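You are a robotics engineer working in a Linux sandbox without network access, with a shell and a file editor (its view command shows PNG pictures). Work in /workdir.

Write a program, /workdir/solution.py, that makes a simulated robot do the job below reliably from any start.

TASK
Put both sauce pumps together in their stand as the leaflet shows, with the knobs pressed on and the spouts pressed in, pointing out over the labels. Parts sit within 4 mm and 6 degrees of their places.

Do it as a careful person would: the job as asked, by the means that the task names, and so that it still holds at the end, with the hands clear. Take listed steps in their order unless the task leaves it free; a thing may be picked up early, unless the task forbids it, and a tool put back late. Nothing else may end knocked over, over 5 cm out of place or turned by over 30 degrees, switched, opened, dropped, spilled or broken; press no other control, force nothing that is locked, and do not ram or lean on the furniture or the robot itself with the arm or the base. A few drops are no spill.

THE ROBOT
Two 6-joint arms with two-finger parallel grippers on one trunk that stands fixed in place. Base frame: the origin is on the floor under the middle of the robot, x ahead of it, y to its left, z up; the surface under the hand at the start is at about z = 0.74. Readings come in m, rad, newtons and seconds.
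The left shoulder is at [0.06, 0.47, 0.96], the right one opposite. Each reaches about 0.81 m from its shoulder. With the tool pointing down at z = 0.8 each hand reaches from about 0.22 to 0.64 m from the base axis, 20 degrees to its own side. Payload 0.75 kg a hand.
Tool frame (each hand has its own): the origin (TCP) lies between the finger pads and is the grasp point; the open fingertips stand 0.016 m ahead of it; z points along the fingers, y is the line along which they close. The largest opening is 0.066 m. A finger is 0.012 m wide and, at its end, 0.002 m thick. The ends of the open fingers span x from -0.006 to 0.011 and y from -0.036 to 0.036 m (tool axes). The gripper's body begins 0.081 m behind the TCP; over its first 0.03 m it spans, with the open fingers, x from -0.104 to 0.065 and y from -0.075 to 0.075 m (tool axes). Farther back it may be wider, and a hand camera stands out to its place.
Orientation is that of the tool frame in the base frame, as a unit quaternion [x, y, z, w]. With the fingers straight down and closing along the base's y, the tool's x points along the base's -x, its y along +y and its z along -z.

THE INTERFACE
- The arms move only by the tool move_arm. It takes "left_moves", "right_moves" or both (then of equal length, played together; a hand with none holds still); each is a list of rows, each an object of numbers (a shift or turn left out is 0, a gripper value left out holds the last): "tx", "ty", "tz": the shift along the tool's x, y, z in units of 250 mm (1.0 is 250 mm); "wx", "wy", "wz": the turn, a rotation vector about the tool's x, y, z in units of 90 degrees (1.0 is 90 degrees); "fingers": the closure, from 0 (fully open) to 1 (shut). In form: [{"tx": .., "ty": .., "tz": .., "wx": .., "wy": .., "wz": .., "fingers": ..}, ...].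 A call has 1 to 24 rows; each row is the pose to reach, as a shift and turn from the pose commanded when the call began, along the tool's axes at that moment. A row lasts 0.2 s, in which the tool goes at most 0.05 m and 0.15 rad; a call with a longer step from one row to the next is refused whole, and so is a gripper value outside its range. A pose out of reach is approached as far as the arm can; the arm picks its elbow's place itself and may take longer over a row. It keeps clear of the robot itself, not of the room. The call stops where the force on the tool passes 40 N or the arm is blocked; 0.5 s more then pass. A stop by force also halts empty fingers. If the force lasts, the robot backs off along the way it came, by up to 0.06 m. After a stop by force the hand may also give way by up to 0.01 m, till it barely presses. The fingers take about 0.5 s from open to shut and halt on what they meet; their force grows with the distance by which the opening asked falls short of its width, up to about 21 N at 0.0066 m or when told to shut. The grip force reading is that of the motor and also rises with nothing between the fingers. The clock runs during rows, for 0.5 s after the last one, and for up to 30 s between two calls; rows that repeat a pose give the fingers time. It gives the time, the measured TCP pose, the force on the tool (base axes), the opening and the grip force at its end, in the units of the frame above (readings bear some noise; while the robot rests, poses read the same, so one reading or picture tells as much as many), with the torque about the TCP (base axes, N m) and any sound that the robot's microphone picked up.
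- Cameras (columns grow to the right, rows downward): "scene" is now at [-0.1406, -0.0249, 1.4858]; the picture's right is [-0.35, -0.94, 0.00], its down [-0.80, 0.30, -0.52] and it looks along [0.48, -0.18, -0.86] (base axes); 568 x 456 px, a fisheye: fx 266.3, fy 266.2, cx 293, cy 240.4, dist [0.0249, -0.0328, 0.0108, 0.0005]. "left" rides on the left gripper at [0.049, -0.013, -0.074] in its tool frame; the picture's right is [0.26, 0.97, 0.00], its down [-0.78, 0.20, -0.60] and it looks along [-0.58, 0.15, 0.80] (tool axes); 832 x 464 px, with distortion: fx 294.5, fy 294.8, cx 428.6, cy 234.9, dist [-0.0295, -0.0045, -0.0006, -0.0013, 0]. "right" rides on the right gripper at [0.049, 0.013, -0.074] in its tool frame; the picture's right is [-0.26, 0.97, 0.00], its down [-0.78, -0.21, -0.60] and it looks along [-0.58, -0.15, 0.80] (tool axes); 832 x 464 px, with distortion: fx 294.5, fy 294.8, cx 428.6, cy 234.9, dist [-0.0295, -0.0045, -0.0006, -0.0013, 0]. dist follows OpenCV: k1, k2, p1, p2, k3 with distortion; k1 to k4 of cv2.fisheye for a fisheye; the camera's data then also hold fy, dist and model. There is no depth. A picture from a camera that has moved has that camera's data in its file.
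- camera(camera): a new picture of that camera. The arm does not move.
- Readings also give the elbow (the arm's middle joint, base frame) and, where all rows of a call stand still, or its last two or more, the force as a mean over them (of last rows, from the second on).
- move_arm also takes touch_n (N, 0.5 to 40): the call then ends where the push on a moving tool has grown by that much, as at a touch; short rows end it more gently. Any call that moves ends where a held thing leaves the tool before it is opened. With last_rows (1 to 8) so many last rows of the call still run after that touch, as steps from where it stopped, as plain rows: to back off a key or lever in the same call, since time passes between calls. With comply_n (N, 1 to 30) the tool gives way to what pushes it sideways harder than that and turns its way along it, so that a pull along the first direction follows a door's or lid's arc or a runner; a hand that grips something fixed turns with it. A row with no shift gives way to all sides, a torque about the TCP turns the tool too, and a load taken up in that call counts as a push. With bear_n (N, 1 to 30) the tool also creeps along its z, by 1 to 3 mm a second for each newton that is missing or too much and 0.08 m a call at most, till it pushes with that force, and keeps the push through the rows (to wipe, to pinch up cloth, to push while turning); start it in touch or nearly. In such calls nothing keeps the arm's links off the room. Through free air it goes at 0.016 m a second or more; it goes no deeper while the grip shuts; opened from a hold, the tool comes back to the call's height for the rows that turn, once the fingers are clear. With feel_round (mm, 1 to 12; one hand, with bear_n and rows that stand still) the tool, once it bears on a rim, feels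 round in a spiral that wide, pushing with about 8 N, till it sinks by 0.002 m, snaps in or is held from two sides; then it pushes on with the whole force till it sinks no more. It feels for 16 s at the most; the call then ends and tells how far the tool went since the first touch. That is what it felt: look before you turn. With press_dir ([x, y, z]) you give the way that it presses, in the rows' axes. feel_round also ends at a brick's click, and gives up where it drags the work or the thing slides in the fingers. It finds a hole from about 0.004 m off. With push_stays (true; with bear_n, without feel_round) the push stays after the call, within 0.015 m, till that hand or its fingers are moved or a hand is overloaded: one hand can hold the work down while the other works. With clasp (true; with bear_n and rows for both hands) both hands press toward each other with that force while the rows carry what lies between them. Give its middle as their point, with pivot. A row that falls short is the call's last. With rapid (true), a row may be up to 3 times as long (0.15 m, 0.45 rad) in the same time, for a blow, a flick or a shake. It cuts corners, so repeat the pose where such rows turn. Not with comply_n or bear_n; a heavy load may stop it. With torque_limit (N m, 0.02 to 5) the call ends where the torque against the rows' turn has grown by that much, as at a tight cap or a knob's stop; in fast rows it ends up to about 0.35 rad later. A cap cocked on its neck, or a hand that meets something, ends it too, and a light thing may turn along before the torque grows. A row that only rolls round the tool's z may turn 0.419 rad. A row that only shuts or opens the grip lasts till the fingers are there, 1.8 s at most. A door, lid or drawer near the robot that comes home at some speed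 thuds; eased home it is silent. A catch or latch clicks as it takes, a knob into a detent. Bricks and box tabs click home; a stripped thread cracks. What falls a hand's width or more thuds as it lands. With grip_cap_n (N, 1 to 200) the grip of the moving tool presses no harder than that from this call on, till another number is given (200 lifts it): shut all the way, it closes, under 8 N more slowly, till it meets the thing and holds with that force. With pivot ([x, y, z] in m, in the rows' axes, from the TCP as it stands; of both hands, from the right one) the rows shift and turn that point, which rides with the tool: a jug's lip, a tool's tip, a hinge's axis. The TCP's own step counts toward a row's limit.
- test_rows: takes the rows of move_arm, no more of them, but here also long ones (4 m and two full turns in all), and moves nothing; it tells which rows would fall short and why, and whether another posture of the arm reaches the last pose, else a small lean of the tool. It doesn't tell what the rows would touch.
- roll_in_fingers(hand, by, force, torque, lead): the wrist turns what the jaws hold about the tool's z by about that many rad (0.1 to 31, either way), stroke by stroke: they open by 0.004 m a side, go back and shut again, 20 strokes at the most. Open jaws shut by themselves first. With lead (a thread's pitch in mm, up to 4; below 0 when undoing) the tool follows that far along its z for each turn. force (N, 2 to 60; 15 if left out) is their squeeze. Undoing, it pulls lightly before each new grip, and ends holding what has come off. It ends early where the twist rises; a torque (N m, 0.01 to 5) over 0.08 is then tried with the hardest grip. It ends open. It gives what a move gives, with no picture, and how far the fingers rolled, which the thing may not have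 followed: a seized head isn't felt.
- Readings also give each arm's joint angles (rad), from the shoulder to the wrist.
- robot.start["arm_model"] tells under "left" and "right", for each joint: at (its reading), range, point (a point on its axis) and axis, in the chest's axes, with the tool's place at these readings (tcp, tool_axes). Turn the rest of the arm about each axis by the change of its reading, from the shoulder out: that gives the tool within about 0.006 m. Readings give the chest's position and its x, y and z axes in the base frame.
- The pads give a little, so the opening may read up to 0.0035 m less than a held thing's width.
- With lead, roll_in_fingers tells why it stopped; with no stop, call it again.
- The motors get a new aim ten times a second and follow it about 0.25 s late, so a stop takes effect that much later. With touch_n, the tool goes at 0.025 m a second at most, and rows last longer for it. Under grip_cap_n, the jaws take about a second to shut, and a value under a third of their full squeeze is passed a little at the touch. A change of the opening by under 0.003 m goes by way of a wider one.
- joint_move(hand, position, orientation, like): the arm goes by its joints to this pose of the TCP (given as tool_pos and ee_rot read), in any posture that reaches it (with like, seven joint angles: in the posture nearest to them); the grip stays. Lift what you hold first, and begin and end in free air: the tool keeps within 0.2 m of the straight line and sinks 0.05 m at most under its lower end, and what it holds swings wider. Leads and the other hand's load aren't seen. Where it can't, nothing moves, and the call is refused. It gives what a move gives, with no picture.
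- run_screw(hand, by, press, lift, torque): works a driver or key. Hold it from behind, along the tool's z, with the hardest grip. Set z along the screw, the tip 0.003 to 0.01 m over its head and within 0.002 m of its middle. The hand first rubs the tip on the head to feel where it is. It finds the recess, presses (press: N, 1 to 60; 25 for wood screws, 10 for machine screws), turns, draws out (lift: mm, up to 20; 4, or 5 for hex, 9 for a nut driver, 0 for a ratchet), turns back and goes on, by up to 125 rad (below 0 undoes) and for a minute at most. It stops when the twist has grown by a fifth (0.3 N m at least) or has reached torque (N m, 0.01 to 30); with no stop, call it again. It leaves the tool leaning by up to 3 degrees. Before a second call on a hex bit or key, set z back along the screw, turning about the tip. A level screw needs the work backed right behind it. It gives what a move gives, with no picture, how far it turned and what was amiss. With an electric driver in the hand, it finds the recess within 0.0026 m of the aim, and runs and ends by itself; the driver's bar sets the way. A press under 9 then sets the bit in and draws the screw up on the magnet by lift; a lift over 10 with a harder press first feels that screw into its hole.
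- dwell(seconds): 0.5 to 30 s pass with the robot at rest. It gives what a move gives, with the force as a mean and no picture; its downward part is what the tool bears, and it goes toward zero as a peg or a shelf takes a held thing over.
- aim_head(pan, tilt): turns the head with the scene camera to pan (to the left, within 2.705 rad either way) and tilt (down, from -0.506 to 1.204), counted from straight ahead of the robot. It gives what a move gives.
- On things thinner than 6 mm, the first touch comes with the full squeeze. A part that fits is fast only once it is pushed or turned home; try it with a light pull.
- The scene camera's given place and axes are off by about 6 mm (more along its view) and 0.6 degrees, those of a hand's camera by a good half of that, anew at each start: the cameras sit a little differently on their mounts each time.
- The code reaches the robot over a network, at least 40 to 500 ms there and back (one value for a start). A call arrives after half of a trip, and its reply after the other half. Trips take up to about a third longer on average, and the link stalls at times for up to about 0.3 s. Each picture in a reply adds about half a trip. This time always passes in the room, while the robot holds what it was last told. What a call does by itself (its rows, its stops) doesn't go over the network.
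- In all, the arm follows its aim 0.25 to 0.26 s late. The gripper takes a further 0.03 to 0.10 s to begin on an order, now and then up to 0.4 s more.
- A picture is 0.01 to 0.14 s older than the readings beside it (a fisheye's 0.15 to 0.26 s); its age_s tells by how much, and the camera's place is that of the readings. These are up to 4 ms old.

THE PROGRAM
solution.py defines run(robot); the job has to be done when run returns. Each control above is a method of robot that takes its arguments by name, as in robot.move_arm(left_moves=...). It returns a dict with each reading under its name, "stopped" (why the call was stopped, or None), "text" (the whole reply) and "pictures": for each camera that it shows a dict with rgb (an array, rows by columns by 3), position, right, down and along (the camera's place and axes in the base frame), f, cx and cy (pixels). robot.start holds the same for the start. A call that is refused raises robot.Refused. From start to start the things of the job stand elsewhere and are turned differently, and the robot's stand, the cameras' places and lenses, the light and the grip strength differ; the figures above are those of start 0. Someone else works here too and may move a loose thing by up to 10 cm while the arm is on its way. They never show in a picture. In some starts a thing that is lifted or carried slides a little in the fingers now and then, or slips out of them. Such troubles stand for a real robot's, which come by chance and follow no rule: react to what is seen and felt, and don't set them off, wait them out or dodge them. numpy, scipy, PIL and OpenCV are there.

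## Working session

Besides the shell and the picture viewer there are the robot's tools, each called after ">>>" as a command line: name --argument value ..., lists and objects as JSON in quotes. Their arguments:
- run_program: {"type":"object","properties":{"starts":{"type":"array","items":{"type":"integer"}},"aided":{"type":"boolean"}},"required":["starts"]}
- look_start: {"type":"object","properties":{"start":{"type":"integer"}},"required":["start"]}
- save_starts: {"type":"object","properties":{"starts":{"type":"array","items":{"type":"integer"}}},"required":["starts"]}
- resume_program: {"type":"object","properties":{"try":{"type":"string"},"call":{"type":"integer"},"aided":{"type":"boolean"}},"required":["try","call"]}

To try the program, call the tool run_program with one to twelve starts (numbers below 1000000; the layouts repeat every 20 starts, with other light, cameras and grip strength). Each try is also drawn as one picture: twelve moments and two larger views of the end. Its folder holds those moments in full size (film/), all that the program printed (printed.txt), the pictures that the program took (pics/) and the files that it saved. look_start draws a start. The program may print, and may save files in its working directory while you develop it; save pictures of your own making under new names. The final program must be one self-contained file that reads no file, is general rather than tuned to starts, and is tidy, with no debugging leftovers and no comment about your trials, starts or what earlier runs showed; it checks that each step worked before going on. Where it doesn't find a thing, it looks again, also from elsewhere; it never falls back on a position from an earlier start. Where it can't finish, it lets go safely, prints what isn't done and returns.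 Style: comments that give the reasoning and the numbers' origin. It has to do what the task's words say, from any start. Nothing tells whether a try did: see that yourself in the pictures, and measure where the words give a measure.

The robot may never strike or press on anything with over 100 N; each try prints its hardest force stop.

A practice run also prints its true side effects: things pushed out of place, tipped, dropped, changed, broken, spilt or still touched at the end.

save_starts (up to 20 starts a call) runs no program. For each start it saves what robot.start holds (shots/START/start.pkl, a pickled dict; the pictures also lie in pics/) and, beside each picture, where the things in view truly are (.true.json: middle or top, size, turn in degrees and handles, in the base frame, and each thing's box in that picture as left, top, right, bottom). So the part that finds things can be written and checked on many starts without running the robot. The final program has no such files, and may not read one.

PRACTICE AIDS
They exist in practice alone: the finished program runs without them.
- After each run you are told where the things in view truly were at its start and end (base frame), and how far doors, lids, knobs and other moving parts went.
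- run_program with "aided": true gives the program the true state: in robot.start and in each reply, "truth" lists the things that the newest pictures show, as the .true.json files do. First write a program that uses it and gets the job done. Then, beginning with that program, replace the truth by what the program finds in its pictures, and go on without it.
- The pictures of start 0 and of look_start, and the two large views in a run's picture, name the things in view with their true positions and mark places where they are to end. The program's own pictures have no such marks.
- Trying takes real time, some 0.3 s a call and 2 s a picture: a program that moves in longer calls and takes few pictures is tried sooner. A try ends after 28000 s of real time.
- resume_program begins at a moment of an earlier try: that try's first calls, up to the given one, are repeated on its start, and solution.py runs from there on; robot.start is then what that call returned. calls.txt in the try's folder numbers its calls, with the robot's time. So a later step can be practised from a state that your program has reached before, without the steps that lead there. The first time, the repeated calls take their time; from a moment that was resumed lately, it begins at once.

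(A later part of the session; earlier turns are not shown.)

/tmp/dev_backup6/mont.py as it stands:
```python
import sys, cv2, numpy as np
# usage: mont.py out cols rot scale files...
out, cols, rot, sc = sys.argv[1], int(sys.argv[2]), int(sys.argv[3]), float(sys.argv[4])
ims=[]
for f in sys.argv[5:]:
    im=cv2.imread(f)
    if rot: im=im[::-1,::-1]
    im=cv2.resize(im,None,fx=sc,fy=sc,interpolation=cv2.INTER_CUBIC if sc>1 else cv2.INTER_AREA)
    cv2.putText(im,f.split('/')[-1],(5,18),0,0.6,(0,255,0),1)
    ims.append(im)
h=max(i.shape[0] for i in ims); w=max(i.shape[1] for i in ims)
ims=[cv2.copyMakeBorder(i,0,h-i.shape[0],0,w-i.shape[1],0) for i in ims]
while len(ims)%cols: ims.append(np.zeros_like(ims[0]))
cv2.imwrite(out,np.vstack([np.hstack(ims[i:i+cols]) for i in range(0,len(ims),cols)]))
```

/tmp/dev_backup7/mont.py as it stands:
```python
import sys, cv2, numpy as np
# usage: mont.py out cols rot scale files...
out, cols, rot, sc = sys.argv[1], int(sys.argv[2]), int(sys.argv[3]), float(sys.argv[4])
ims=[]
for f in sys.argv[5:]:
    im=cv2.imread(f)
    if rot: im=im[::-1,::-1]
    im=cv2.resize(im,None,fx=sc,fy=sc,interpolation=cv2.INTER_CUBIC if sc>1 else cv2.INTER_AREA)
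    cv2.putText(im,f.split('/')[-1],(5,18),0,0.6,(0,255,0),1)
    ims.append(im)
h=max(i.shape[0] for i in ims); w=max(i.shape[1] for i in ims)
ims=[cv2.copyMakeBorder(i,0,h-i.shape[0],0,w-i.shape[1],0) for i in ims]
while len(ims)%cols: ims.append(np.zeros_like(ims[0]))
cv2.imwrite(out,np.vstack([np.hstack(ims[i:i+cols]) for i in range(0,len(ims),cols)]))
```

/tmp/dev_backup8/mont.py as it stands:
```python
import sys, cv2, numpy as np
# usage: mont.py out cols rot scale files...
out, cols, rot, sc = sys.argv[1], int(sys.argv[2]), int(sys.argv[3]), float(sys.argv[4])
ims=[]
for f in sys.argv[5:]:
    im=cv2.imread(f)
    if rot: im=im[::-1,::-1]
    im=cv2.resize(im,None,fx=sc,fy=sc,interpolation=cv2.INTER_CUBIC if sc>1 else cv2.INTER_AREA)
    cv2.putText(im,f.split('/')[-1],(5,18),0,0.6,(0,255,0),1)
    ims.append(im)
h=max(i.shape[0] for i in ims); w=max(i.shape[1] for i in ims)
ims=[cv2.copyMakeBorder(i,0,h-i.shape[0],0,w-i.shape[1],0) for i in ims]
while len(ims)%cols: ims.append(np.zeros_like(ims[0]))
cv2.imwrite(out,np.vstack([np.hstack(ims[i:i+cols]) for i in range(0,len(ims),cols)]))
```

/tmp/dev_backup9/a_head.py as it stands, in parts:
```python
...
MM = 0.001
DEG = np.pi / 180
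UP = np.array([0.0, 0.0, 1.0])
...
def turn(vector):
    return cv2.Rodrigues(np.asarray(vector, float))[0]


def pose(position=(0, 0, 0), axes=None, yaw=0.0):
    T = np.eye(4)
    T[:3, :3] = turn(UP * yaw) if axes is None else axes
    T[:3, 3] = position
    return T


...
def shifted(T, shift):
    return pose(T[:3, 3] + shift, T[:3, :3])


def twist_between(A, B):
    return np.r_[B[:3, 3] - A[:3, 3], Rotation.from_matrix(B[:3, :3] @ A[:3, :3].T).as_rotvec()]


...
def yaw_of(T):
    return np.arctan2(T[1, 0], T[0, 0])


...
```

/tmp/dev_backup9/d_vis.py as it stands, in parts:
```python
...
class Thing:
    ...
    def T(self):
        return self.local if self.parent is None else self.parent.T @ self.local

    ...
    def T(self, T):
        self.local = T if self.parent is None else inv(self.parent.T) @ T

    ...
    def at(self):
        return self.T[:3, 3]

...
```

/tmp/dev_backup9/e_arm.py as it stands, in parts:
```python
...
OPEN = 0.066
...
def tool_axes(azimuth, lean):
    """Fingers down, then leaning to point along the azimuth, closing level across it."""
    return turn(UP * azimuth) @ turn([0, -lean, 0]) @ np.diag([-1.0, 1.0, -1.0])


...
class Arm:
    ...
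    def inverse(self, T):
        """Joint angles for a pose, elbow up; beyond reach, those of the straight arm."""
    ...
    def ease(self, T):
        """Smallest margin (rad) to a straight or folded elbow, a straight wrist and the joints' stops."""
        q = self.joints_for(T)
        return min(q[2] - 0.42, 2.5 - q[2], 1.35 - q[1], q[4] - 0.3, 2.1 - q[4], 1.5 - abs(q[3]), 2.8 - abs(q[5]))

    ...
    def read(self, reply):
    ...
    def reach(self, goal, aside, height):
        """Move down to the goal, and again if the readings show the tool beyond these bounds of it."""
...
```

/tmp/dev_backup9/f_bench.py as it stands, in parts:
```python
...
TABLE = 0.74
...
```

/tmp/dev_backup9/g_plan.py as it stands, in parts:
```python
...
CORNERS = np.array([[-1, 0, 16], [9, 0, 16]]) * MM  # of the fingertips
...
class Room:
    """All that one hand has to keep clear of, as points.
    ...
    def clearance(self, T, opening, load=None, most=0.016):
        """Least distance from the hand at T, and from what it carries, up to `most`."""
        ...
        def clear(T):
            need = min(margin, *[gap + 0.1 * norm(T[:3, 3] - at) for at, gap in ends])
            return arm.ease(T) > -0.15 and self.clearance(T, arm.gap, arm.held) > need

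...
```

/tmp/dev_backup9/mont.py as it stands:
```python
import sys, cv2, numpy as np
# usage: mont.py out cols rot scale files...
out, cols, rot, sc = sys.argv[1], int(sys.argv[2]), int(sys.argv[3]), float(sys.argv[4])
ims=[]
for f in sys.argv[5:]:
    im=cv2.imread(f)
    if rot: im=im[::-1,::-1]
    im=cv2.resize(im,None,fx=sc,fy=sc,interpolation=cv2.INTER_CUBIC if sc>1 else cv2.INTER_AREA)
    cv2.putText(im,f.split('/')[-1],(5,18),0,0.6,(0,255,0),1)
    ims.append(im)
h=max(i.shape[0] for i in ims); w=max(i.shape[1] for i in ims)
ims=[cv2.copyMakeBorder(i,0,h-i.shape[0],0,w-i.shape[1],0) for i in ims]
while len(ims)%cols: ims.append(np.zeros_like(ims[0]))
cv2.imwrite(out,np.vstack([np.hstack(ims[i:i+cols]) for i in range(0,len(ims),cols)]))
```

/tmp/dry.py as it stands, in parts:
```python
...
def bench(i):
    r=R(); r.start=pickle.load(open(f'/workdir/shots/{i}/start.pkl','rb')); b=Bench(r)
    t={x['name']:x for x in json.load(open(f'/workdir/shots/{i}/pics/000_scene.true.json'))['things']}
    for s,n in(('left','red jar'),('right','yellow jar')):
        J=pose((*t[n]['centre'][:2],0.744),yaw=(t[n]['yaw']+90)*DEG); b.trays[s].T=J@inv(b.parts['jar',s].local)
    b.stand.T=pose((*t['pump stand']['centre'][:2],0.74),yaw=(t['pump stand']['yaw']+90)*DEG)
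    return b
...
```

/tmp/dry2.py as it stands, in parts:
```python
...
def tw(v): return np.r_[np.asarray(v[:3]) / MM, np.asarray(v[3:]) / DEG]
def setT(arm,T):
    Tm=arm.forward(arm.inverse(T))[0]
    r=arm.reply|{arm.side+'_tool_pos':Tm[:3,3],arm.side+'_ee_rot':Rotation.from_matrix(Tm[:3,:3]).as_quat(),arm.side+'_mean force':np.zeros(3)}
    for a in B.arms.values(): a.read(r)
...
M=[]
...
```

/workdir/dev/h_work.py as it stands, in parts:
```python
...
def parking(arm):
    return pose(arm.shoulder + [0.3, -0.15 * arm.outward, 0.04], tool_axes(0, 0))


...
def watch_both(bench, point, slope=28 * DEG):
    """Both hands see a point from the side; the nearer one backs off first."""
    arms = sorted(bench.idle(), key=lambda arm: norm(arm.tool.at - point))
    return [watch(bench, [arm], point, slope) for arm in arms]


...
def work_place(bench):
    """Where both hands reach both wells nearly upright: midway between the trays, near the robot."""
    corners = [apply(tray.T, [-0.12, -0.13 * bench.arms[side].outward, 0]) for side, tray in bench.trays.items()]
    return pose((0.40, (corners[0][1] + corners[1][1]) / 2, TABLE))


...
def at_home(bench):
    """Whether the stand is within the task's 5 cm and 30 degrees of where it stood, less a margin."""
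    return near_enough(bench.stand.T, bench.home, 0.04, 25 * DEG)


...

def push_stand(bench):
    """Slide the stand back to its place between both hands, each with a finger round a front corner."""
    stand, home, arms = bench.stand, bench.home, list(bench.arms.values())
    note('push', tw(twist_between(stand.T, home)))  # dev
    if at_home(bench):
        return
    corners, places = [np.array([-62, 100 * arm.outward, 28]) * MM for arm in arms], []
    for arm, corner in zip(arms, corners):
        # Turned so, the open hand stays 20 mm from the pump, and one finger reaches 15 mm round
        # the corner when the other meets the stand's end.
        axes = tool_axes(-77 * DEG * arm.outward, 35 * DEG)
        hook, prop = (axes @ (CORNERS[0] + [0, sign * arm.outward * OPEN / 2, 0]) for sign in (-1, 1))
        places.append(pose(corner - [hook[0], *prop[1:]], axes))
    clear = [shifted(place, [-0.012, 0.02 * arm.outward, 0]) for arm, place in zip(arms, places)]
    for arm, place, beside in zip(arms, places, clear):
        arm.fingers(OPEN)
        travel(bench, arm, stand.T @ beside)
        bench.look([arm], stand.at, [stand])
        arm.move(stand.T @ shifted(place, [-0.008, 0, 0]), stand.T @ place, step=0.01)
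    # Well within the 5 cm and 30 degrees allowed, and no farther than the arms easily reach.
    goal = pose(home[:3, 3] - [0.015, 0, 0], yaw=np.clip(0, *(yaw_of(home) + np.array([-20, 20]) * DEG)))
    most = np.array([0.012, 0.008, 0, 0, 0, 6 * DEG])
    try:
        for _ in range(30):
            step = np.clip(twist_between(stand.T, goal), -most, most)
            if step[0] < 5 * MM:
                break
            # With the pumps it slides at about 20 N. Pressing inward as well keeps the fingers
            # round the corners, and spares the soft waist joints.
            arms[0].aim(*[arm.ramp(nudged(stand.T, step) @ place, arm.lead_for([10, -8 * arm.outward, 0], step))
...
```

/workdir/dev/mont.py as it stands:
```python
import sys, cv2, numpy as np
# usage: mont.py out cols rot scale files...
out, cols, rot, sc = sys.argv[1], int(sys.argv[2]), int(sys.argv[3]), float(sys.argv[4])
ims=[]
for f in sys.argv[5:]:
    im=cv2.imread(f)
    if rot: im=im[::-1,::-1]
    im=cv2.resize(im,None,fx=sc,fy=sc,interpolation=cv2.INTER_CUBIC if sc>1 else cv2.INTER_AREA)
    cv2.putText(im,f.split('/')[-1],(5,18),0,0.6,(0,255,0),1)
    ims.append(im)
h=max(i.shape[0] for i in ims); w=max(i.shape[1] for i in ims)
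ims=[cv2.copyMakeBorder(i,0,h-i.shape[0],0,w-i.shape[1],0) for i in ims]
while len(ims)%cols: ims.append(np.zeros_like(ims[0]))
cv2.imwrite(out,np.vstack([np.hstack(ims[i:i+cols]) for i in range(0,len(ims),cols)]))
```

```bash
cd /workdir && cat /tmp/dry2.py | head -90; P=runs/034_start176/pics; python dev/mont.py m1.png 3 1 0.6 $P/574_left.png $P/575_right.png $P/578_left.png $P/588_left.png $P/616_left.png $P/626_right.png; ls runs/034_start176/film
```

```text
exec(open('/tmp/dry.py').read().split("if __name__")[0]); exec(open('/workdir/dev/h_work.py').read())
import os; V=int(os.environ.get('V',0)); W=[0]
def note(*a):
    if a[0] in ('making room','plan','pushed','turn over') or V>1: print(*a)
def save(b): pass
def truth_now(b): pass
def tw(v): return np.r_[np.asarray(v[:3]) / MM, np.asarray(v[3:]) / DEG]
def setT(arm,T):
    Tm=arm.forward(arm.inverse(T))[0]
    r=arm.reply|{arm.side+'_tool_pos':Tm[:3,3],arm.side+'_ee_rot':Rotation.from_matrix(Tm[:3,:3]).as_quat(),arm.side+'_mean force':np.zeros(3)}
    for a in B.arms.values(): a.read(r)
def follow(self,path):
    setT(self,self.forward(path[-1])[0]); self.fingers(self.opening,True)
def fingers(self,o,keep=False):
    self.opening=o; g=o if o>0 else (self.gap if keep else W[0]); r=self.reply|{self.side+'_finger_gap':g}
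    for a in B.arms.values(): a.read(r)
def strive(self,goal,lead):
    setT(self,goal); M.append((self.ease(goal),Room(B,self).clearance(shifted(goal,[-.01,0,0]),0)))
M=[]
hunt_at_seat=lambda *a:True
Arm.aim=lambda s,*a,**k:None; Arm.follow=follow; Arm.fingers=fingers; Bench.look=lambda *a:[]; Bench.hunt=lambda *a:True; Bench.views=[]; Arm.ramp=strive
def press(self): self.arm.snapped=True
Fitting.press=press; in_barrel=lambda *a:True; support=lambda *a:(1,100)
oroute=Room.route
def route(self,goal,m):
    t0=time.time(); r=oroute(self,goal,m)
    if r is None: print('   NO ROUTE',self.arm.side,m); return
    if V: print('   route',self.arm.side,[p[:3,3].round(2).tolist() for p in [self.arm.tool.T]+r],'end clr %.0f'%(1000*self.clearance(goal,self.arm.gap,self.arm.held)),'ease %.2f'%self.arm.ease(goal),al(goal),'%.1fs'%(time.time()-t0))
    return r
Room.route=route
if __name__=='__main__':
  for i in map(int,sys.argv[2:]):
    B=b=bench(i); home=b.home=b.stand.T; b.stand.T=work_place(b); print(i,home[:2,3],round(yaw_of(home)/DEG),b.stand.at); t0=time.time()
    for a in b.arms.values(): setT(a,pose((0.36,0.25*a.outward-0.05,0.99),tool_axes(0,0)))
    for part in b.parts.values():
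        if sys.argv[1]=='all': W[0]=part.facts.grips[0][1]-.001; print(part.name,end=' '); assemble(b,part)
        else: part.parent=part.base; part.local=part.seat; part.done=True
    W[0]=0; M.clear(); watch_both(b,b.stand.at+UP*.1)
    try: push_stand(b)
    except Trouble as e: print(e)
    print(len(M),np.min(M,0)*[1,1000]); check_pumps(b); stand_down(b)
    print('%.0fs'%(time.time()-t0))
00_0s.png
01_37s.png
02_75s.png
03_99s.png
04_140s.png
05_198s.png
06_277s.png
07_387s.png
08_534s.png
09_624s.png
10_731s.png
11_850s.png
```

View /workdir/m1.png

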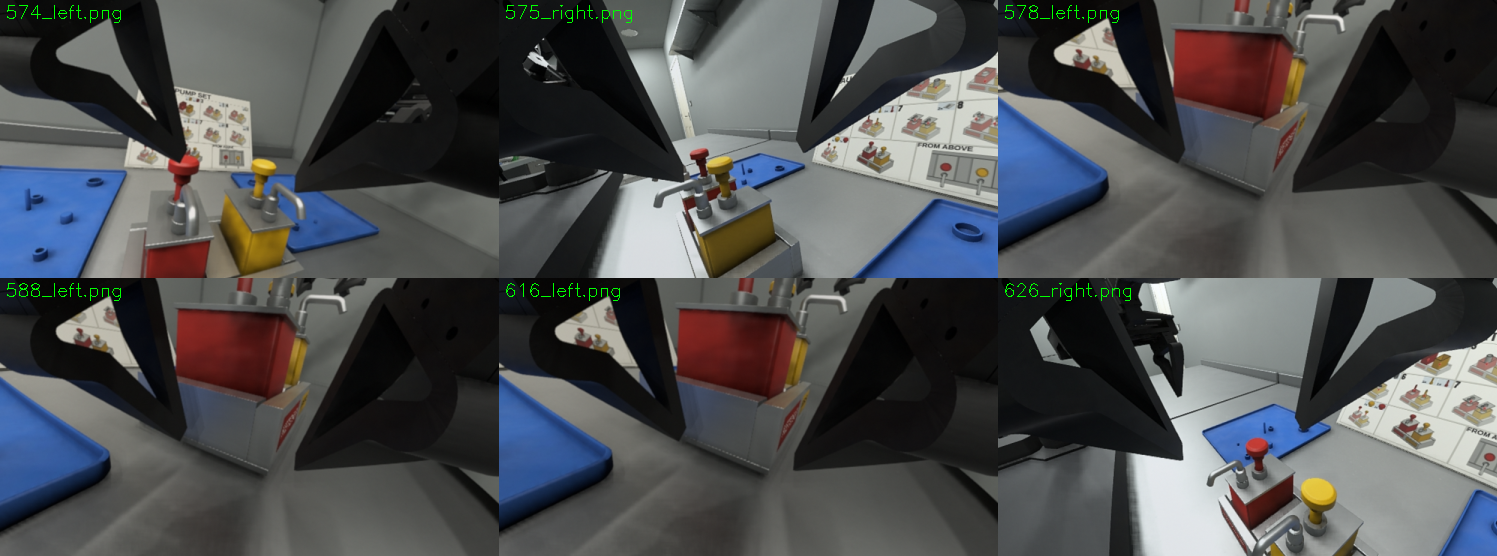

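```bash
cd /workdir && export OMP_NUM_THREADS=1 && cat > /tmp/pp.py <<'E'
exec(open('/tmp/dry2.py').read().split("if __name__=='__main__'")[0])
B=b=bench(16); b.home=b.stand.T
for part in b.parts.values(): part.parent=part.base; part.local=part.seat; part.done=True
for a in b.arms.values(): setT(a,parking(a))
print('work',work_place(b)[:3,3])
for x in (0.37,0.38,0.39,0.40):
  for y in (-0.07,-0.046,-0.025):
    row=[]
    for yaw in (-8,0,8):
      b.stand.T=pose((x,y,TABLE),yaw=yaw*DEG)
      for arm in b.arms.values():
        corner=np.array([-62, 100 * arm.outward, 28]) * MM
        axes = tool_axes(-77 * DEG * arm.outward, 35 * DEG)
        hook, prop = (axes @ (CORNERS[0] + [0, sign * arm.outward * OPEN / 2, 0]) for sign in (-1, 1))
        place=pose(corner - [hook[0], *prop[1:]], axes); bes=b.stand.T@shifted(place, [-0.012, 0.02 * arm.outward, 0])
        row.append('%s e%.2f c%.0f'%(arm.side[0],arm.ease(bes),1000*Room(b,arm).clearance(bes,OPEN)))
    print(x,y,' | '.join(row))
arm=b.arms['right']; print(arm.inverse(bes)); 
E
python /tmp/pp.py; grep -n "def ease" -B22 -A16 dev/e_arm.py
```

```text
work [ 0.4  -0.05  0.74]
0.37 -0.07 l e0.10 c13 | r e-0.58 c14 | l e-0.04 c13 | r e-0.18 c14 | l e-0.18 c13 | r e0.12 c14
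0.37 -0.046 l e0.10 c13 | r e-0.58 c14 | l e-0.03 c13 | r e-0.17 c14 | l e-0.18 c13 | r e0.12 c14
0.37 -0.025 l e0.11 c13 | r e-0.55 c14 | l e-0.01 c13 | r e-0.14 c14 | l e-0.36 c13 | r e0.14 c14
0.38 -0.07 l e0.11 c13 | r e-0.50 c14 | l e-0.03 c13 | r e-0.12 c14 | l e-0.16 c13 | r e0.16 c11
0.38 -0.046 l e0.12 c13 | r e-0.49 c14 | l e-0.01 c13 | r e-0.11 c14 | l e-0.15 c13 | r e0.17 c14
0.38 -0.025 l e0.13 c13 | r e-0.46 c14 | l e0.00 c13 | r e-0.08 c14 | l e-0.25 c13 | r e0.17 c14
0.39 -0.07 l e0.13 c13 | r e-0.42 c14 | l e-0.01 c13 | r e-0.06 c14 | l e-0.14 c13 | r e0.20 c9
0.39 -0.046 l e0.14 c13 | r e-0.41 c14 | l e0.00 c13 | r e-0.05 c14 | l e-0.13 c13 | r e0.20 c14
0.39 -0.025 l e0.15 c13 | r e-0.37 c14 | l e0.01 c13 | r e-0.02 c14 | l e-0.15 c13 | r e0.18 c14
0.4 -0.07 l e0.15 c13 | r e-0.35 c14 | l e0.01 c13 | r e-0.01 c10 | l e-0.13 c13 | r e0.23 c11
0.4 -0.046 l e0.15 c13 | r e-0.33 c14 | l e0.02 c13 | r e0.01 c14 | l e-0.12 c13 | r e0.21 c14
0.4 -0.025 l e0.16 c9 | r e-0.28 c14 | l e0.03 c13 | r e0.04 c14 | l e-0.10 c13 | r e0.19 c14
[ 0.59  0.7   1.85  1.23  0.49 -1.98]
72-        T, frames = pose(self.shoulder), []
73-        for angle, axis, length in zip(q, (2, 1, 1, 2, 1, 2), (0, *self.links[:2], 0, 0, self.links[2])):
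74-            frames.append((T[:3, 3], T[:3, axis]))
75-            axes = turn(np.eye(3)[axis] * angle)
76-            T = T @ pose(axes[:, 2] * length, axes)
77-        places, axes = map(np.array, zip(*frames))
78-        return T, np.c_[np.cross(axes, T[:3, 3] - places), axes].T
79-
80-    def wrist(self, T):
81-        return T[:3, 3] - self.links[2] * T[:3, 2]
82-
83-    def inverse(self, T):
84-        """Joint angles for a pose, elbow up; beyond reach, those of the straight arm."""
85-        w = self.wrist(T) - self.shoulder
86-        upper, fore = self.links[:2]
87-        elbow = np.arccos(np.clip((w @ w - upper ** 2 - fore ** 2) / (2 * upper * fore), -1, 1))
88-        waist = np.arctan2(w[1], w[0])
89-        shoulder = np.arctan2(norm(w[:2]), w[2]) - np.arctan2(fore * np.sin(elbow), upper + fore * np.cos(elbow))
90-        M = (turn(UP * waist) @ turn([0, shoulder + elbow, 0])).T @ T[:3, :3]
91-        return np.array([waist, shoulder, elbow, np.arctan2(M[1, 2], M[0, 2]),
92-                         np.arccos(np.clip(M[2, 2], -1, 1)), np.arctan2(M[2, 1], -M[2, 0])])
93-
94:    def ease(self, T):
95-        """Smallest margin (rad) to a straight or folded elbow, a straight wrist and the joints' stops."""
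96-        q = self.joints_for(T)
97-        return min(q[2] - 0.42, 2.5 - q[2], 1.35 - q[1], q[4] - 0.3, 2.1 - q[4], 1.5 - abs(q[3]), 2.8 - abs(q[5]))
98-
99-    def within_reach(self, T):
100-        """The pose, drawn toward the shoulder if the wrist would be over 0.585 m from it."""
101-        w = self.wrist(T) - self.shoulder - self.offsets[6:]
102-        excess = norm(w[:2]) - np.sqrt(0.585 ** 2 - w[2] ** 2)
103-        return shifted(T, -unit(w * [1, 1, 0]) * max(excess, 0))
104-
105-    def modelled(self, q):
106-        T, J = self.forward(q + self.offsets[:6])
107-        return shifted(T, self.offsets[6:]), J
108-
109-    def joints_for(self, T):
110-        return self.inverse(shifted(T, -self.offsets[6:])) - self.offsets[:6]
```

```bash
cd /workdir && export OMP_NUM_THREADS=1 && grep -n "def tool_axes" -A6 dev/*.py | head -12; cat > /tmp/pp2.py <<'E'
exec(open('/tmp/dry2.py').read().split("if __name__=='__main__'")[0])
B=b=bench(16); b.home=b.stand.T
for part in b.parts.values(): part.parent=part.base; part.local=part.seat; part.done=True
for a in b.arms.values(): setT(a,parking(a))
def pl(arm,w,lean,roll=0):
    corner=np.array([-62, 100 * arm.outward, 28]) * MM
    axes = turn([0,roll*DEG,0])@tool_axes(-w * DEG * arm.outward, lean * DEG)
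    hook, prop = (axes @ (CORNERS[0] + [0, sign * arm.outward * OPEN / 2, 0]) for sign in (-1, 1))
    return pose(corner - [hook[0], *prop[1:]], axes), (hook-prop)*1000
for side,x,yaw in (('right',0.39,0),('right',0.38,-8),('left',0.39,0),('left',0.38,8),('right',0.6,0),('left',0.6,0)):
    arm=b.arms[side]; b.stand.T=pose((x,-0.05,TABLE),yaw=yaw*DEG); print(side,x,yaw)
    for roll in (0,-5,-10,5):
      for w in (77,70,63):
        row=[]
        for lean in (25,30,35,42):
            p,d=pl(arm,w,lean,roll); bes=b.stand.T@shifted(p, [-0.012, 0.02 * arm.outward, 0]); at=b.stand.T@p
            row.append('L%d e%5.2f c%2.0f'%(lean,min(arm.ease(bes),arm.ease(at)),1000*Room(b,arm,without=b.stand).clearance(at,OPEN,most=0.03)))
        print('   roll',roll,'w',w,' | '.join(row),d.round(), arm.inverse(b.stand.T@pl(arm,w,35,roll)[0]))
E
python /tmp/pp2.py
```

```text
dev/e_arm.py:38:def tool_axes(azimuth, lean):
dev/e_arm.py-39-    """Fingers down, then leaning to point along the azimuth, closing level across it."""
dev/e_arm.py-40-    return turn(UP * azimuth) @ turn([0, -lean, 0]) @ np.diag([-1.0, 1.0, -1.0])
dev/e_arm.py-41-
dev/e_arm.py-42-
dev/e_arm.py-43-def camera_pose(picture):
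dev/e_arm.py-44-    u, _, vt = np.linalg.svd(np.transpose([picture["right"], picture["down"], picture["along"]]))
right 0.39 0
   roll 0 w 77 L25 e 0.06 c-8 | L30 e 0.05 c 1 | L35 e-0.05 c 9 | L42 e-0.38 c20 [-64.  15.   0.] [ 0.65  0.66  1.94  1.46  0.38 -2.05]
   roll 0 w 70 L25 e-0.01 c-7 | L30 e-0.04 c-0 | L35 e-0.27 c 9 | L42 e-0.64 c18 [-62.  23.   0.] [ 0.7   0.65  1.97  1.64  0.29 -2.09]
   roll 0 w 63 L25 e-0.08 c-8 | L30 e-0.12 c-0 | L35 e-0.56 c 8 | L42 e-0.94 c17 [-59.  30.   0.] [ 0.75  0.64  1.99  1.91  0.21 -2.2 ]
   roll -5 w 77 L25 e-0.06 c-6 | L30 e-0.04 c 2 | L35 e-0.37 c11 | L42 e-0.62 c16 [-64.  15.  -6.] [ 0.68  0.66  1.99  1.77  0.32 -2.38]
   roll -5 w 70 L25 e-0.13 c-6 | L30 e-0.28 c 2 | L35 e-0.69 c11 | L42 e-0.90 c16 [-62.  23.  -5.] [ 0.73  0.65  2.02  2.09  0.26 -2.55]
   roll -5 w 63 L25 e-0.21 c-6 | L30 e-0.73 c 0 | L35 e-1.08 c 8 | L42 e-1.20 c16 [-59.  30.  -5.] [ 0.78  0.64  2.03  2.51  0.22 -2.82]
   roll -10 w 77 L25 e-0.17 c-5 | L30 e-0.53 c 2 | L35 e-0.75 c11 | L42 e-0.85 c10 [-63.  15. -11.] [ 0.71  0.66  2.03  2.17  0.31 -2.81]
   roll -10 w 70 L25 e-0.34 c-8 | L30 e-0.99 c-0 | L35 e-1.09 c 8 | L42 e-1.13 c10 [-61.  23. -11.] [ 0.76  0.66  2.06  2.55  0.29 -3.03]
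   roll -10 w 63 L25 e-1.53 c-8 | L30 e-1.49 c-3 | L35 e-1.44 c 5 | L42 e-1.40 c11 [-58.  30. -10.] [0.82 0.66 2.07 2.94 0.3  3.03]
   roll 5 w 77 L25 e 0.18 c-7 | L30 e 0.15 c 0 | L35 e 0.16 c 9 | L42 e-0.16 c20 [-64.  15.   6.] [ 0.62  0.67  1.89  1.25  0.46 -1.81]
   roll 5 w 70 L25 e 0.11 c-8 | L30 e 0.06 c-1 | L35 e 0.06 c 7 | L42 e-0.37 c18 [-62.  23.   5.] [ 0.67  0.65  1.93  1.34  0.36 -1.76]
   roll 5 w 63 L25 e 0.04 c-8 | L30 e-0.02 c-3 | L35 e-0.08 c 6 | L42 e-0.63 c17 [-59.  30.   5.] [ 0.72  0.64  1.95  1.43  0.27 -1.71]
right 0.38 -8
   roll 0 w 77 L25 e-0.07 c-8 | L30 e-0.08 c 1 | L35 e-0.49 c 9 | L42 e-0.83 c20 [-64.  15.   0.] [ 0.75  0.62  2.04  1.85  0.27 -2.24]
   roll 0 w 70 L25 e-0.13 c-7 | L30 e-0.17 c-0 | L35 e-0.84 c 9 | L42 e-1.13 c18 [-62.  23.   0.] [ 0.8   0.61  2.05  2.18  0.19 -2.42]
   roll 0 w 63 L25 e-0.17 c-8 | L30 e-0.57 c-0 | L35 e-1.33 c 8 | L42 e-1.46 c17 [-59.  30.   0.] [ 0.86  0.61  2.05  2.73  0.14 -2.81]
   roll -5 w 77 L25 e-0.19 c-6 | L30 e-0.56 c 2 | L35 e-0.93 c11 | L42 e-1.08 c16 [-64.  15.  -6.] [ 0.79  0.62  2.07  2.31  0.24 -2.72]
   roll -5 w 70 L25 e-0.25 c-6 | L30 e-1.18 c 2 | L35 e-1.34 c11 | L42 e-1.37 c16 [-62.  23.  -5.] [ 0.84  0.62  2.08  2.77  0.22 -3.02]
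   roll -5 w 63 L25 e-0.24 c-6 | L30 e-1.30 c 0 | L35 e-1.53 c 8 | L42 e-1.62 c13 [-59.  30.  -5.] [ 0.9   0.63  2.08 -3.01  0.22  2.92]
   roll -10 w 77 L25 e-1.37 c-5 | L30 e-1.34 c 2 | L35 e-1.33 c11 | L42 e-1.30 c10 [-63.  15. -11.] [0.83 0.63 2.1  2.78 0.27 3.09]
   roll -10 w 70 L25 e-0.63 c-8 | L30 e-1.45 c-0 | L35 e-1.62 c 8 | L42 e-1.56 c10 [-61.  23. -11.] [ 0.89  0.64  2.11 -3.12  0.29  2.87]
   roll -10 w 63 L25 e-0.39 c-8 | L30 e-1.06 c-3 | L35 e-1.32 c 5 | L42 e-1.47 c 7 [-58.  30. -10.] [ 0.95  0.65  2.1  -2.78  0.33  2.69]
   roll 5 w 77 L25 e 0.05 c-7 | L30 e 0.01 c 0 | L35 e-0.15 c 9 | L42 e-0.57 c20 [-64.  15.   6.] [ 0.71  0.62  2.    1.52  0.33 -1.9 ]
   roll 5 w 70 L25 e-0.01 c-8 | L30 e-0.07 c-1 | L35 e-0.34 c 7 | L42 e-0.84 c18 [-62.  23.   5.] [ 0.76  0.61  2.01  1.66  0.24 -1.89]
   roll 5 w 63 L25 e-0.06 c-8 | L30 e-0.15 c-3 | L35 e-0.63 c 6 | L42 e-1.17 c17 [-59.  30.   5.] [ 0.82  0.6   2.02  1.86  0.15 -1.94]
left 0.39 0
   roll 0 w 77 L25 e 0.11 c-8 | L30 e 0.03 c 0 | L35 e-0.00 c10 | L42 e-0.34 c20 [-64. -15.   0.] [-0.84  0.79  1.66 -1.11  0.31  1.51]
   roll 0 w 70 L25 e 0.06 c-7 | L30 e-0.05 c 0 | L35 e-0.10 c 9 | L42 e-0.63 c17 [-62. -23.   0.] [-0.89  0.78  1.67 -1.09  0.21  1.36]
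   roll 0 w 63 L25 e 0.02 c-8 | L30 e-0.11 c-1 | L35 e-0.20 c 8 | L42 e-1.06 c17 [-59. -30.   0.] [-0.93  0.78  1.68 -0.9   0.12  1.04]
   roll -5 w 77 L25 e-0.01 c-6 | L30 e-0.09 c 2 | L35 e-0.09 c11 | L42 e-0.65 c16 [-64. -15.  -6.] [-0.87  0.79  1.7  -1.33  0.21  1.76]
   roll -5 w 70 L25 e-0.05 c-6 | L30 e-0.17 c 2 | L35 e-0.42 c11 | L42 e-1.03 c16 [-62. -23.  -5.] [-0.92  0.78  1.71 -1.5   0.12  1.79]
   roll -5 w 63 L25 e-0.07 c-6 | L30 e-0.22 c 0 | L35 e-1.32 c 8 | L42 e-1.46 c16 [-59. -30.  -5.] [-0.96  0.78  1.72 -2.2   0.03  2.35]
   roll -10 w 77 L25 e-0.12 c-5 | L30 e-0.20 c 3 | L35 e-0.67 c11 | L42 e-0.98 c10 [-63. -15. -11.] [-0.9   0.79  1.74 -1.87  0.14  2.32]
   roll -10 w 70 L25 e-0.15 c-8 | L30 e-0.29 c-0 | L35 e-1.32 c 8 | L42 e-1.35 c10 [-61. -23. -11.] [-0.95  0.79  1.75 -2.67  0.09  2.98]
   roll -10 w 63 L25 e-0.14 c-8 | L30 e-0.24 c-3 | L35 e-1.32 c 5 | L42 e-1.58 c11 [-58. -30. -10.] [-0.99  0.79  1.75  2.66  0.12 -2.49]
   roll 5 w 77 L25 e 0.22 c-8 | L30 e 0.14 c 0 | L35 e 0.10 c 9 | L42 e-0.09 c20 [-64. -15.   6.] [-0.82  0.8   1.61 -1.    0.42  1.37]
   roll 5 w 70 L25 e 0.17 c-8 | L30 e 0.07 c-1 | L35 e 0.00 c 8 | L42 e-0.27 c17 [-62. -23.   5.] [-0.86  0.79  1.63 -0.95  0.32  1.2 ]
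   roll 5 w 63 L25 e 0.13 c-8 | L30 e 0.00 c-3 | L35 e-0.09 c 6 | L42 e-0.53 c17 [-59. -30.   5.] [-0.9   0.78  1.64 -0.81  0.24  0.92]
left 0.38 8
   roll 0 w 77 L25 e 0.01 c-8 | L30 e-0.10 c 0 | L35 e-0.15 c10 | L42 e-0.88 c20 [-64. -15.   0.] [-0.94  0.76  1.73 -1.2   0.16  1.41]
   roll 0 w 70 L25 e-0.01 c-7 | L30 e-0.15 c 0 | L35 e-0.24 c 9 | L42 e-1.34 c17 [-62. -23.   0.] [-0.98  0.76  1.73 -0.9   0.07  0.98]
   roll 0 w 63 L25 e-0.01 c-8 | L30 e-0.15 c-1 | L35 e-0.26 c 8 | L42 e-1.39 c17 [-59. -30.   0.] [-1.03  0.76  1.72  0.65  0.06 -0.71]
   roll -5 w 77 L25 e-0.07 c-6 | L30 e-0.21 c 2 | L35 e-0.83 c11 | L42 e-1.26 c16 [-64. -15.  -6.] [-0.97  0.76  1.76 -1.7   0.07  1.94]
   roll -5 w 70 L25 e-0.07 c-6 | L30 e-0.21 c 2 | L35 e-1.24 c11 | L42 e-1.60 c16 [-62. -23.  -5.] [-1.02  0.76  1.76  2.26  0.04 -2.16]
   roll -5 w 63 L25 e-0.04 c-6 | L30 e-0.15 c 0 | L35 e-0.55 c 8 | L42 e-1.18 c13 [-59. -30.  -5.] [-1.06  0.77  1.74  1.71  0.13 -1.74]
   roll -10 w 77 L25 e-0.12 c-5 | L30 e-0.25 c 3 | L35 e-1.49 c11 | L42 e-1.57 c10 [-63. -15. -11.] [-1.01  0.77  1.78  2.95  0.08 -2.69]
   roll -10 w 70 L25 e-0.09 c-8 | L30 e-0.17 c-0 | L35 e-0.95 c 8 | L42 e-1.37 c10 [-61. -23. -11.] [-1.05  0.78  1.78  2.25  0.15 -2.13]
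   roll -10 w 63 L25 e-0.03 c-8 | L30 e-0.08 c-3 | L35 e-0.62 c 5 | L42 e-1.06 c 7 [-58. -30. -10.] [-1.1   0.79  1.76  1.95  0.23 -1.97]
   roll 5 w 77 L25 e 0.11 c-8 | L30 e 0.00 c 0 | L35 e-0.05 c 9 | L42 e-0.52 c20 [-64. -15.   6.] [-0.9   0.76  1.7  -1.08  0.27  1.27]
   roll 5 w 70 L25 e 0.07 c-8 | L30 e-0.05 c-1 | L35 e-0.15 c 8 | L42 e-0.86 c17 [-62. -23.   5.] [-0.95  0.76  1.7  -0.9   0.18  0.96]
   roll 5 w 63 L25 e 0.06 c-8 | L30 e-0.08 c-3 | L35 e-0.22 c 6 | L42 e-1.43 c17 [-59. -30.   5.] [-0.99  0.76  1.69 -0.38  0.13  0.31]
right 0.6 0
   roll 0 w 77 L25 e 0.24 c-8 | L30 e 0.26 c 1 | L35 e 0.27 c 9 | L42 e 0.27 c20 [-64.  15.   0.] [ 0.4   1.08  1.05  0.73  0.76 -1.42]
   roll 0 w 70 L25 e 0.26 c-7 | L30 e 0.29 c-0 | L35 e 0.30 c 9 | L42 e 0.30 c18 [-62.  23.   0.] [ 0.43  1.05  1.12  0.73  0.65 -1.31]
   roll 0 w 63 L25 e 0.29 c-8 | L30 e 0.29 c-0 | L35 e 0.22 c 8 | L42 e 0.18 c17 [-59.  30.   0.] [ 0.46  1.02  1.18  0.72  0.55 -1.19]
   roll -5 w 77 L25 e 0.28 c-6 | L30 e 0.29 c 2 | L35 e 0.30 c11 | L42 e 0.29 c16 [-64.  15.  -6.] [ 0.42  1.05  1.14  0.8   0.65 -1.53]
   roll -5 w 70 L25 e 0.30 c-6 | L30 e 0.25 c 2 | L35 e 0.21 c11 | L42 e 0.22 c16 [-62.  23.  -5.] [ 0.44  1.02  1.2   0.82  0.53 -1.44]
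   roll -5 w 63 L25 e 0.24 c-6 | L30 e 0.16 c 0 | L35 e 0.11 c 8 | L42 e 0.10 c16 [-59.  30.  -5.] [ 0.47  1.    1.26  0.82  0.43 -1.33]
   roll -10 w 77 L25 e 0.25 c-5 | L30 e 0.22 c 2 | L35 e 0.22 c11 | L42 e 0.22 c10 [-63.  15. -11.] [ 0.43  1.03  1.22  0.9   0.53 -1.68]
   roll -10 w 70 L25 e 0.17 c-8 | L30 e 0.12 c-0 | L35 e 0.11 c 8 | L42 e 0.04 c10 [-61.  23. -11.] [ 0.46  1.    1.28  0.96  0.42 -1.62]
   roll -10 w 63 L25 e 0.10 c-8 | L30 e 0.03 c-3 | L35 e 0.01 c 5 | L42 e-0.20 c11 [-58.  30. -10.] [ 0.49  0.99  1.33  1.02  0.32 -1.56]
   roll 5 w 77 L25 e 0.18 c-7 | L30 e 0.21 c 0 | L35 e 0.23 c 9 | L42 e 0.24 c20 [-64.  15.   6.] [ 0.39  1.12  0.95  0.69  0.89 -1.32]
   roll 5 w 70 L25 e 0.21 c-8 | L30 e 0.25 c-1 | L35 e 0.27 c 7 | L42 e 0.29 c18 [-62.  23.   5.] [ 0.42  1.08  1.03  0.68  0.78 -1.21]
   roll 5 w 63 L25 e 0.24 c-8 | L30 e 0.28 c-3 | L35 e 0.30 c 6 | L42 e 0.27 c17 [-59.  30.   5.] [ 0.45  1.05  1.09  0.65  0.67 -1.08]
left 0.6 0
   roll 0 w 77 L25 e-0.04 c-8 | L30 e 0.05 c 0 | L35 e 0.09 c10 | L42 e 0.12 c20 [-64. -15.   0.] [-0.57  1.26  0.68 -0.58  0.83  1.1 ]
   roll 0 w 70 L25 e 0.02 c-7 | L30 e 0.08 c 0 | L35 e 0.13 c 9 | L42 e 0.16 c17 [-62. -23.   0.] [-0.59  1.22  0.76 -0.54  0.72  0.96]
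   roll 0 w 63 L25 e 0.05 c-8 | L30 e 0.11 c-1 | L35 e 0.16 c 8 | L42 e 0.14 c17 [-59. -30.   0.] [-0.62  1.19  0.82 -0.47  0.62  0.79]
   roll -5 w 77 L25 e 0.06 c-6 | L30 e 0.11 c 2 | L35 e 0.13 c11 | L42 e 0.15 c16 [-64. -15.  -6.] [-0.58  1.22  0.79 -0.6   0.69  1.17]
   roll -5 w 70 L25 e 0.09 c-6 | L30 e 0.14 c 2 | L35 e 0.16 c11 | L42 e 0.15 c16 [-62. -23.  -5.] [-0.61  1.19  0.86 -0.56  0.58  1.03]
   roll -5 w 63 L25 e 0.11 c-6 | L30 e 0.16 c 0 | L35 e 0.13 c 8 | L42 e 0.03 c16 [-59. -30.  -5.] [-0.64  1.16  0.92 -0.47  0.49  0.84]
   roll -10 w 77 L25 e 0.12 c-5 | L30 e 0.15 c 3 | L35 e 0.17 c11 | L42 e 0.18 c10 [-63. -15. -11.] [-0.6   1.18  0.89 -0.63  0.56  1.26]
   roll -10 w 70 L25 e 0.14 c-8 | L30 e 0.17 c-0 | L35 e 0.10 c 8 | L42 e 0.06 c10 [-61. -23. -11.] [-0.62  1.16  0.95 -0.59  0.45  1.11]
   roll -10 w 63 L25 e 0.15 c-8 | L30 e 0.10 c-3 | L35 e-0.00 c 5 | L42 e-0.05 c11 [-58. -30. -10.] [-0.66  1.14  1.   -0.49  0.35  0.9 ]
   roll 5 w 77 L25 e-0.42 c-8 | L30 e-0.06 c 0 | L35 e 0.03 c 9 | L42 e 0.08 c20 [-64. -15.   6.] [-0.55  1.32  0.54 -0.57  0.97  1.02]
   roll 5 w 70 L25 e-0.22 c-8 | L30 e 0.01 c-1 | L35 e 0.08 c 8 | L42 e 0.13 c17 [-62. -23.   5.] [-0.58  1.27  0.64 -0.53  0.86  0.89]
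   roll 5 w 63 L25 e-0.10 c-8 | L30 e 0.06 c-3 | L35 e 0.12 c 6 | L42 e 0.17 c17 [-59. -30.   5.] [-0.61  1.23  0.71 -0.47  0.76  0.74]
```

```bash
cd /workdir && export OMP_NUM_THREADS=1 && cp -r dev /tmp/dev_backup10 && grep -n "offsets" dev/e_arm.py | head -12 && cat > /tmp/pp3.py <<'E'
import sys
src=open('/tmp/dry2.py').read().split("if __name__=='__main__'")[0].replace('/workdir/dev/h_work.py',sys.argv[1])
exec(src)
Room.route=oroute
def note(*a): pass
find_slid_stand=lambda b:None
rng=np.random.default_rng(1); bad=0; N=int(sys.argv[2])
for k in range(N):
    B=b=bench(k%20); b.home=b.stand.T
    for part in b.parts.values(): part.parent=part.base; part.local=part.seat; part.done=True
    r,a,yaw=0.02*np.sqrt(rng.random()),rng.random()*6.3,rng.uniform(-8,8)
    b.stand.T=work_place(b)@pose((r*np.cos(a),r*np.sin(a),0),yaw=yaw*DEG)
    for arm in b.arms.values(): arm.offsets[3:6]=rng.normal(0,2*DEG,3); setT(arm,parking(arm))
    M.clear(); watch_both(b,b.stand.at+UP*.1); at=b.stand.at.copy()
    try: push_stand(b); res='ok  worst ease %.2f'%min(m[0] for m in M)
    except Trouble as e: res=str(e); bad+=1
    if not res.startswith('ok') or min(m[0] for m in M)<-0.05: print(k,at[:2].round(3),round(yaw),res,flush=True)
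print('bad',bad,'of',N)
E
python - <<'E'
p='dev/h_work.py'
s=open(p).read()
old=s[s.index('def push_stand(bench):'):s.index('    clear = [shifted(place, [-0.012')]
new='''def hooking(arm, corner, ends):
    """The tool's pose in the stand's frame with a finger round a corner, for a way between two poses of the stand."""
    places = []
    for roll in np.arange(0, 17, 4) * DEG:
        # Turned so, the open hand stays 20 mm from the pump, and one finger reaches 15 mm round
        # the corner when the other meets the stand's end.
        axes = turn([0, roll, 0]) @ tool_axes(-77 * DEG * arm.outward, 35 * DEG)
        hook, prop = (axes @ (CORNERS[0] + [0, sign * arm.outward * OPEN / 2, 0]) for sign in (-1, 1))
        places.append(pose(corner - [hook[0], prop[1], (hook[2] + prop[2]) / 2], axes))
    note('  hooking', arm.side, np.array([[arm.ease(T @ place) for place in places] for T in ends]).round(2).tolist())  # dev
    # Level fingertips may take the wrist to its stop, so the hand rolls as far as it needs to.
    return max(places, key=lambda place: min(0.05, *[arm.ease(T @ place) for T in ends]))


def push_stand(bench):
    """Slide the stand back to its place between both hands, each with a finger round a front corner."""
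    stand, home, arms = bench.stand, bench.home, list(bench.arms.values())
    note('push', tw(twist_between(stand.T, home)))  # dev
    if at_home(bench):
        return
    # Well within the 5 cm and 30 degrees allowed, and no farther than the arms easily reach.
    goal = pose(home[:3, 3] - [0.015, 0, 0], yaw=np.clip(0, *(yaw_of(home) + np.array([-20, 20]) * DEG)))
    corners = [np.array([-62, 100 * arm.outward, 28]) * MM for arm in arms]
    places = [hooking(arm, corner, [stand.T, goal]) for arm, corner in zip(arms, corners)]
'''
s=s.replace(old,new)
dup='''    # Well within the 5 cm and 30 degrees allowed, and no farther than the arms easily reach.
    goal = pose(home[:3, 3] - [0.015, 0, 0], yaw=np.clip(0, *(yaw_of(home) + np.array([-20, 20]) * DEG)))
    most ='''
assert s.count(dup)==1
s=s.replace(dup,'    most =')
open(p,'w').write(s)
E
(timeout 250 python /tmp/pp3.py /tmp/dev_backup10/h_work.py 40 > /tmp/o_old.txt 2>&1 &) ; timeout 250 python /tmp/pp3.py /workdir/dev/h_work.py 40 > /tmp/o_new.txt 2>&1; sleep 5; echo OLD; cat /tmp/o_old.txt; echo NEW; cat /tmp/o_new.txt
```

```text
49:    """One arm: where its tool truly is, and moves that allow for friction and offsets."""
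61:        self.offsets = np.zeros(9)  # of the joints' zeros, and of the shoulder's place
62:        self.rest = np.zeros(6)  # what the offsets left unexplained in the last picture
101:        w = self.wrist(T) - self.shoulder - self.offsets[6:]
106:        T, J = self.forward(q + self.offsets[:6])
107:        return shifted(T, self.offsets[6:]), J
110:        return self.inverse(shifted(T, -self.offsets[6:])) - self.offsets[:6]
123:        """Fit the offsets to all poses that pictures have shown, the present one last."""
126:        # The offsets explain a pose to about 1.5 mm and 0.4 degrees.
130:            rows, errors = [np.diag(prior)], [-prior * self.offsets]
135:            self.offsets += np.linalg.lstsq(np.vstack(rows), np.concatenate(errors), rcond=None)[0]
177:        # What a picture showed beyond the offsets holds only near the place where it was taken.
OLD
0 [ 0.41 -0.05] -6 the right hand finds no clear way
3 [ 0.41 -0.05] 8 the left hand finds no clear way
4 [ 0.4  -0.05] -1 ok  worst ease -0.11
9 [ 0.4  -0.07] -5 the right hand finds no clear way
13 [ 0.39 -0.07] -1 the right hand finds no clear way
18 [ 0.4  -0.06] 0 the stand is not back in its place
19 [ 0.39 -0.06] -2 the right hand finds no clear way
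20 [ 0.38 -0.04] -5 the right hand finds no clear way
23 [ 0.4  -0.04] -7 the right hand finds no clear way
24 [ 0.4  -0.06] 1 ok  worst ease -0.06
25 [ 0.41 -0.03] -7 the right hand finds no clear way
27 [ 0.4  -0.03] -3 the stand is not back in its place
30 [ 0.39 -0.02] 6 ok  worst ease -0.64
32 [ 0.41 -0.04] -8 the right hand finds no clear way
NEW
3 [ 0.41 -0.05] 8 the stand is not back in its place
13 [ 0.39 -0.07] -1 the stand is not back in its place
18 [ 0.4  -0.06] 0 the stand is not back in its place
24 [ 0.4  -0.06] 1 ok  worst ease -0.06
27 [ 0.4  -0.03] -3 the stand is not back in its place
30 [ 0.39 -0.02] 6 the stand is not back in its place
bad 5 of 40
```

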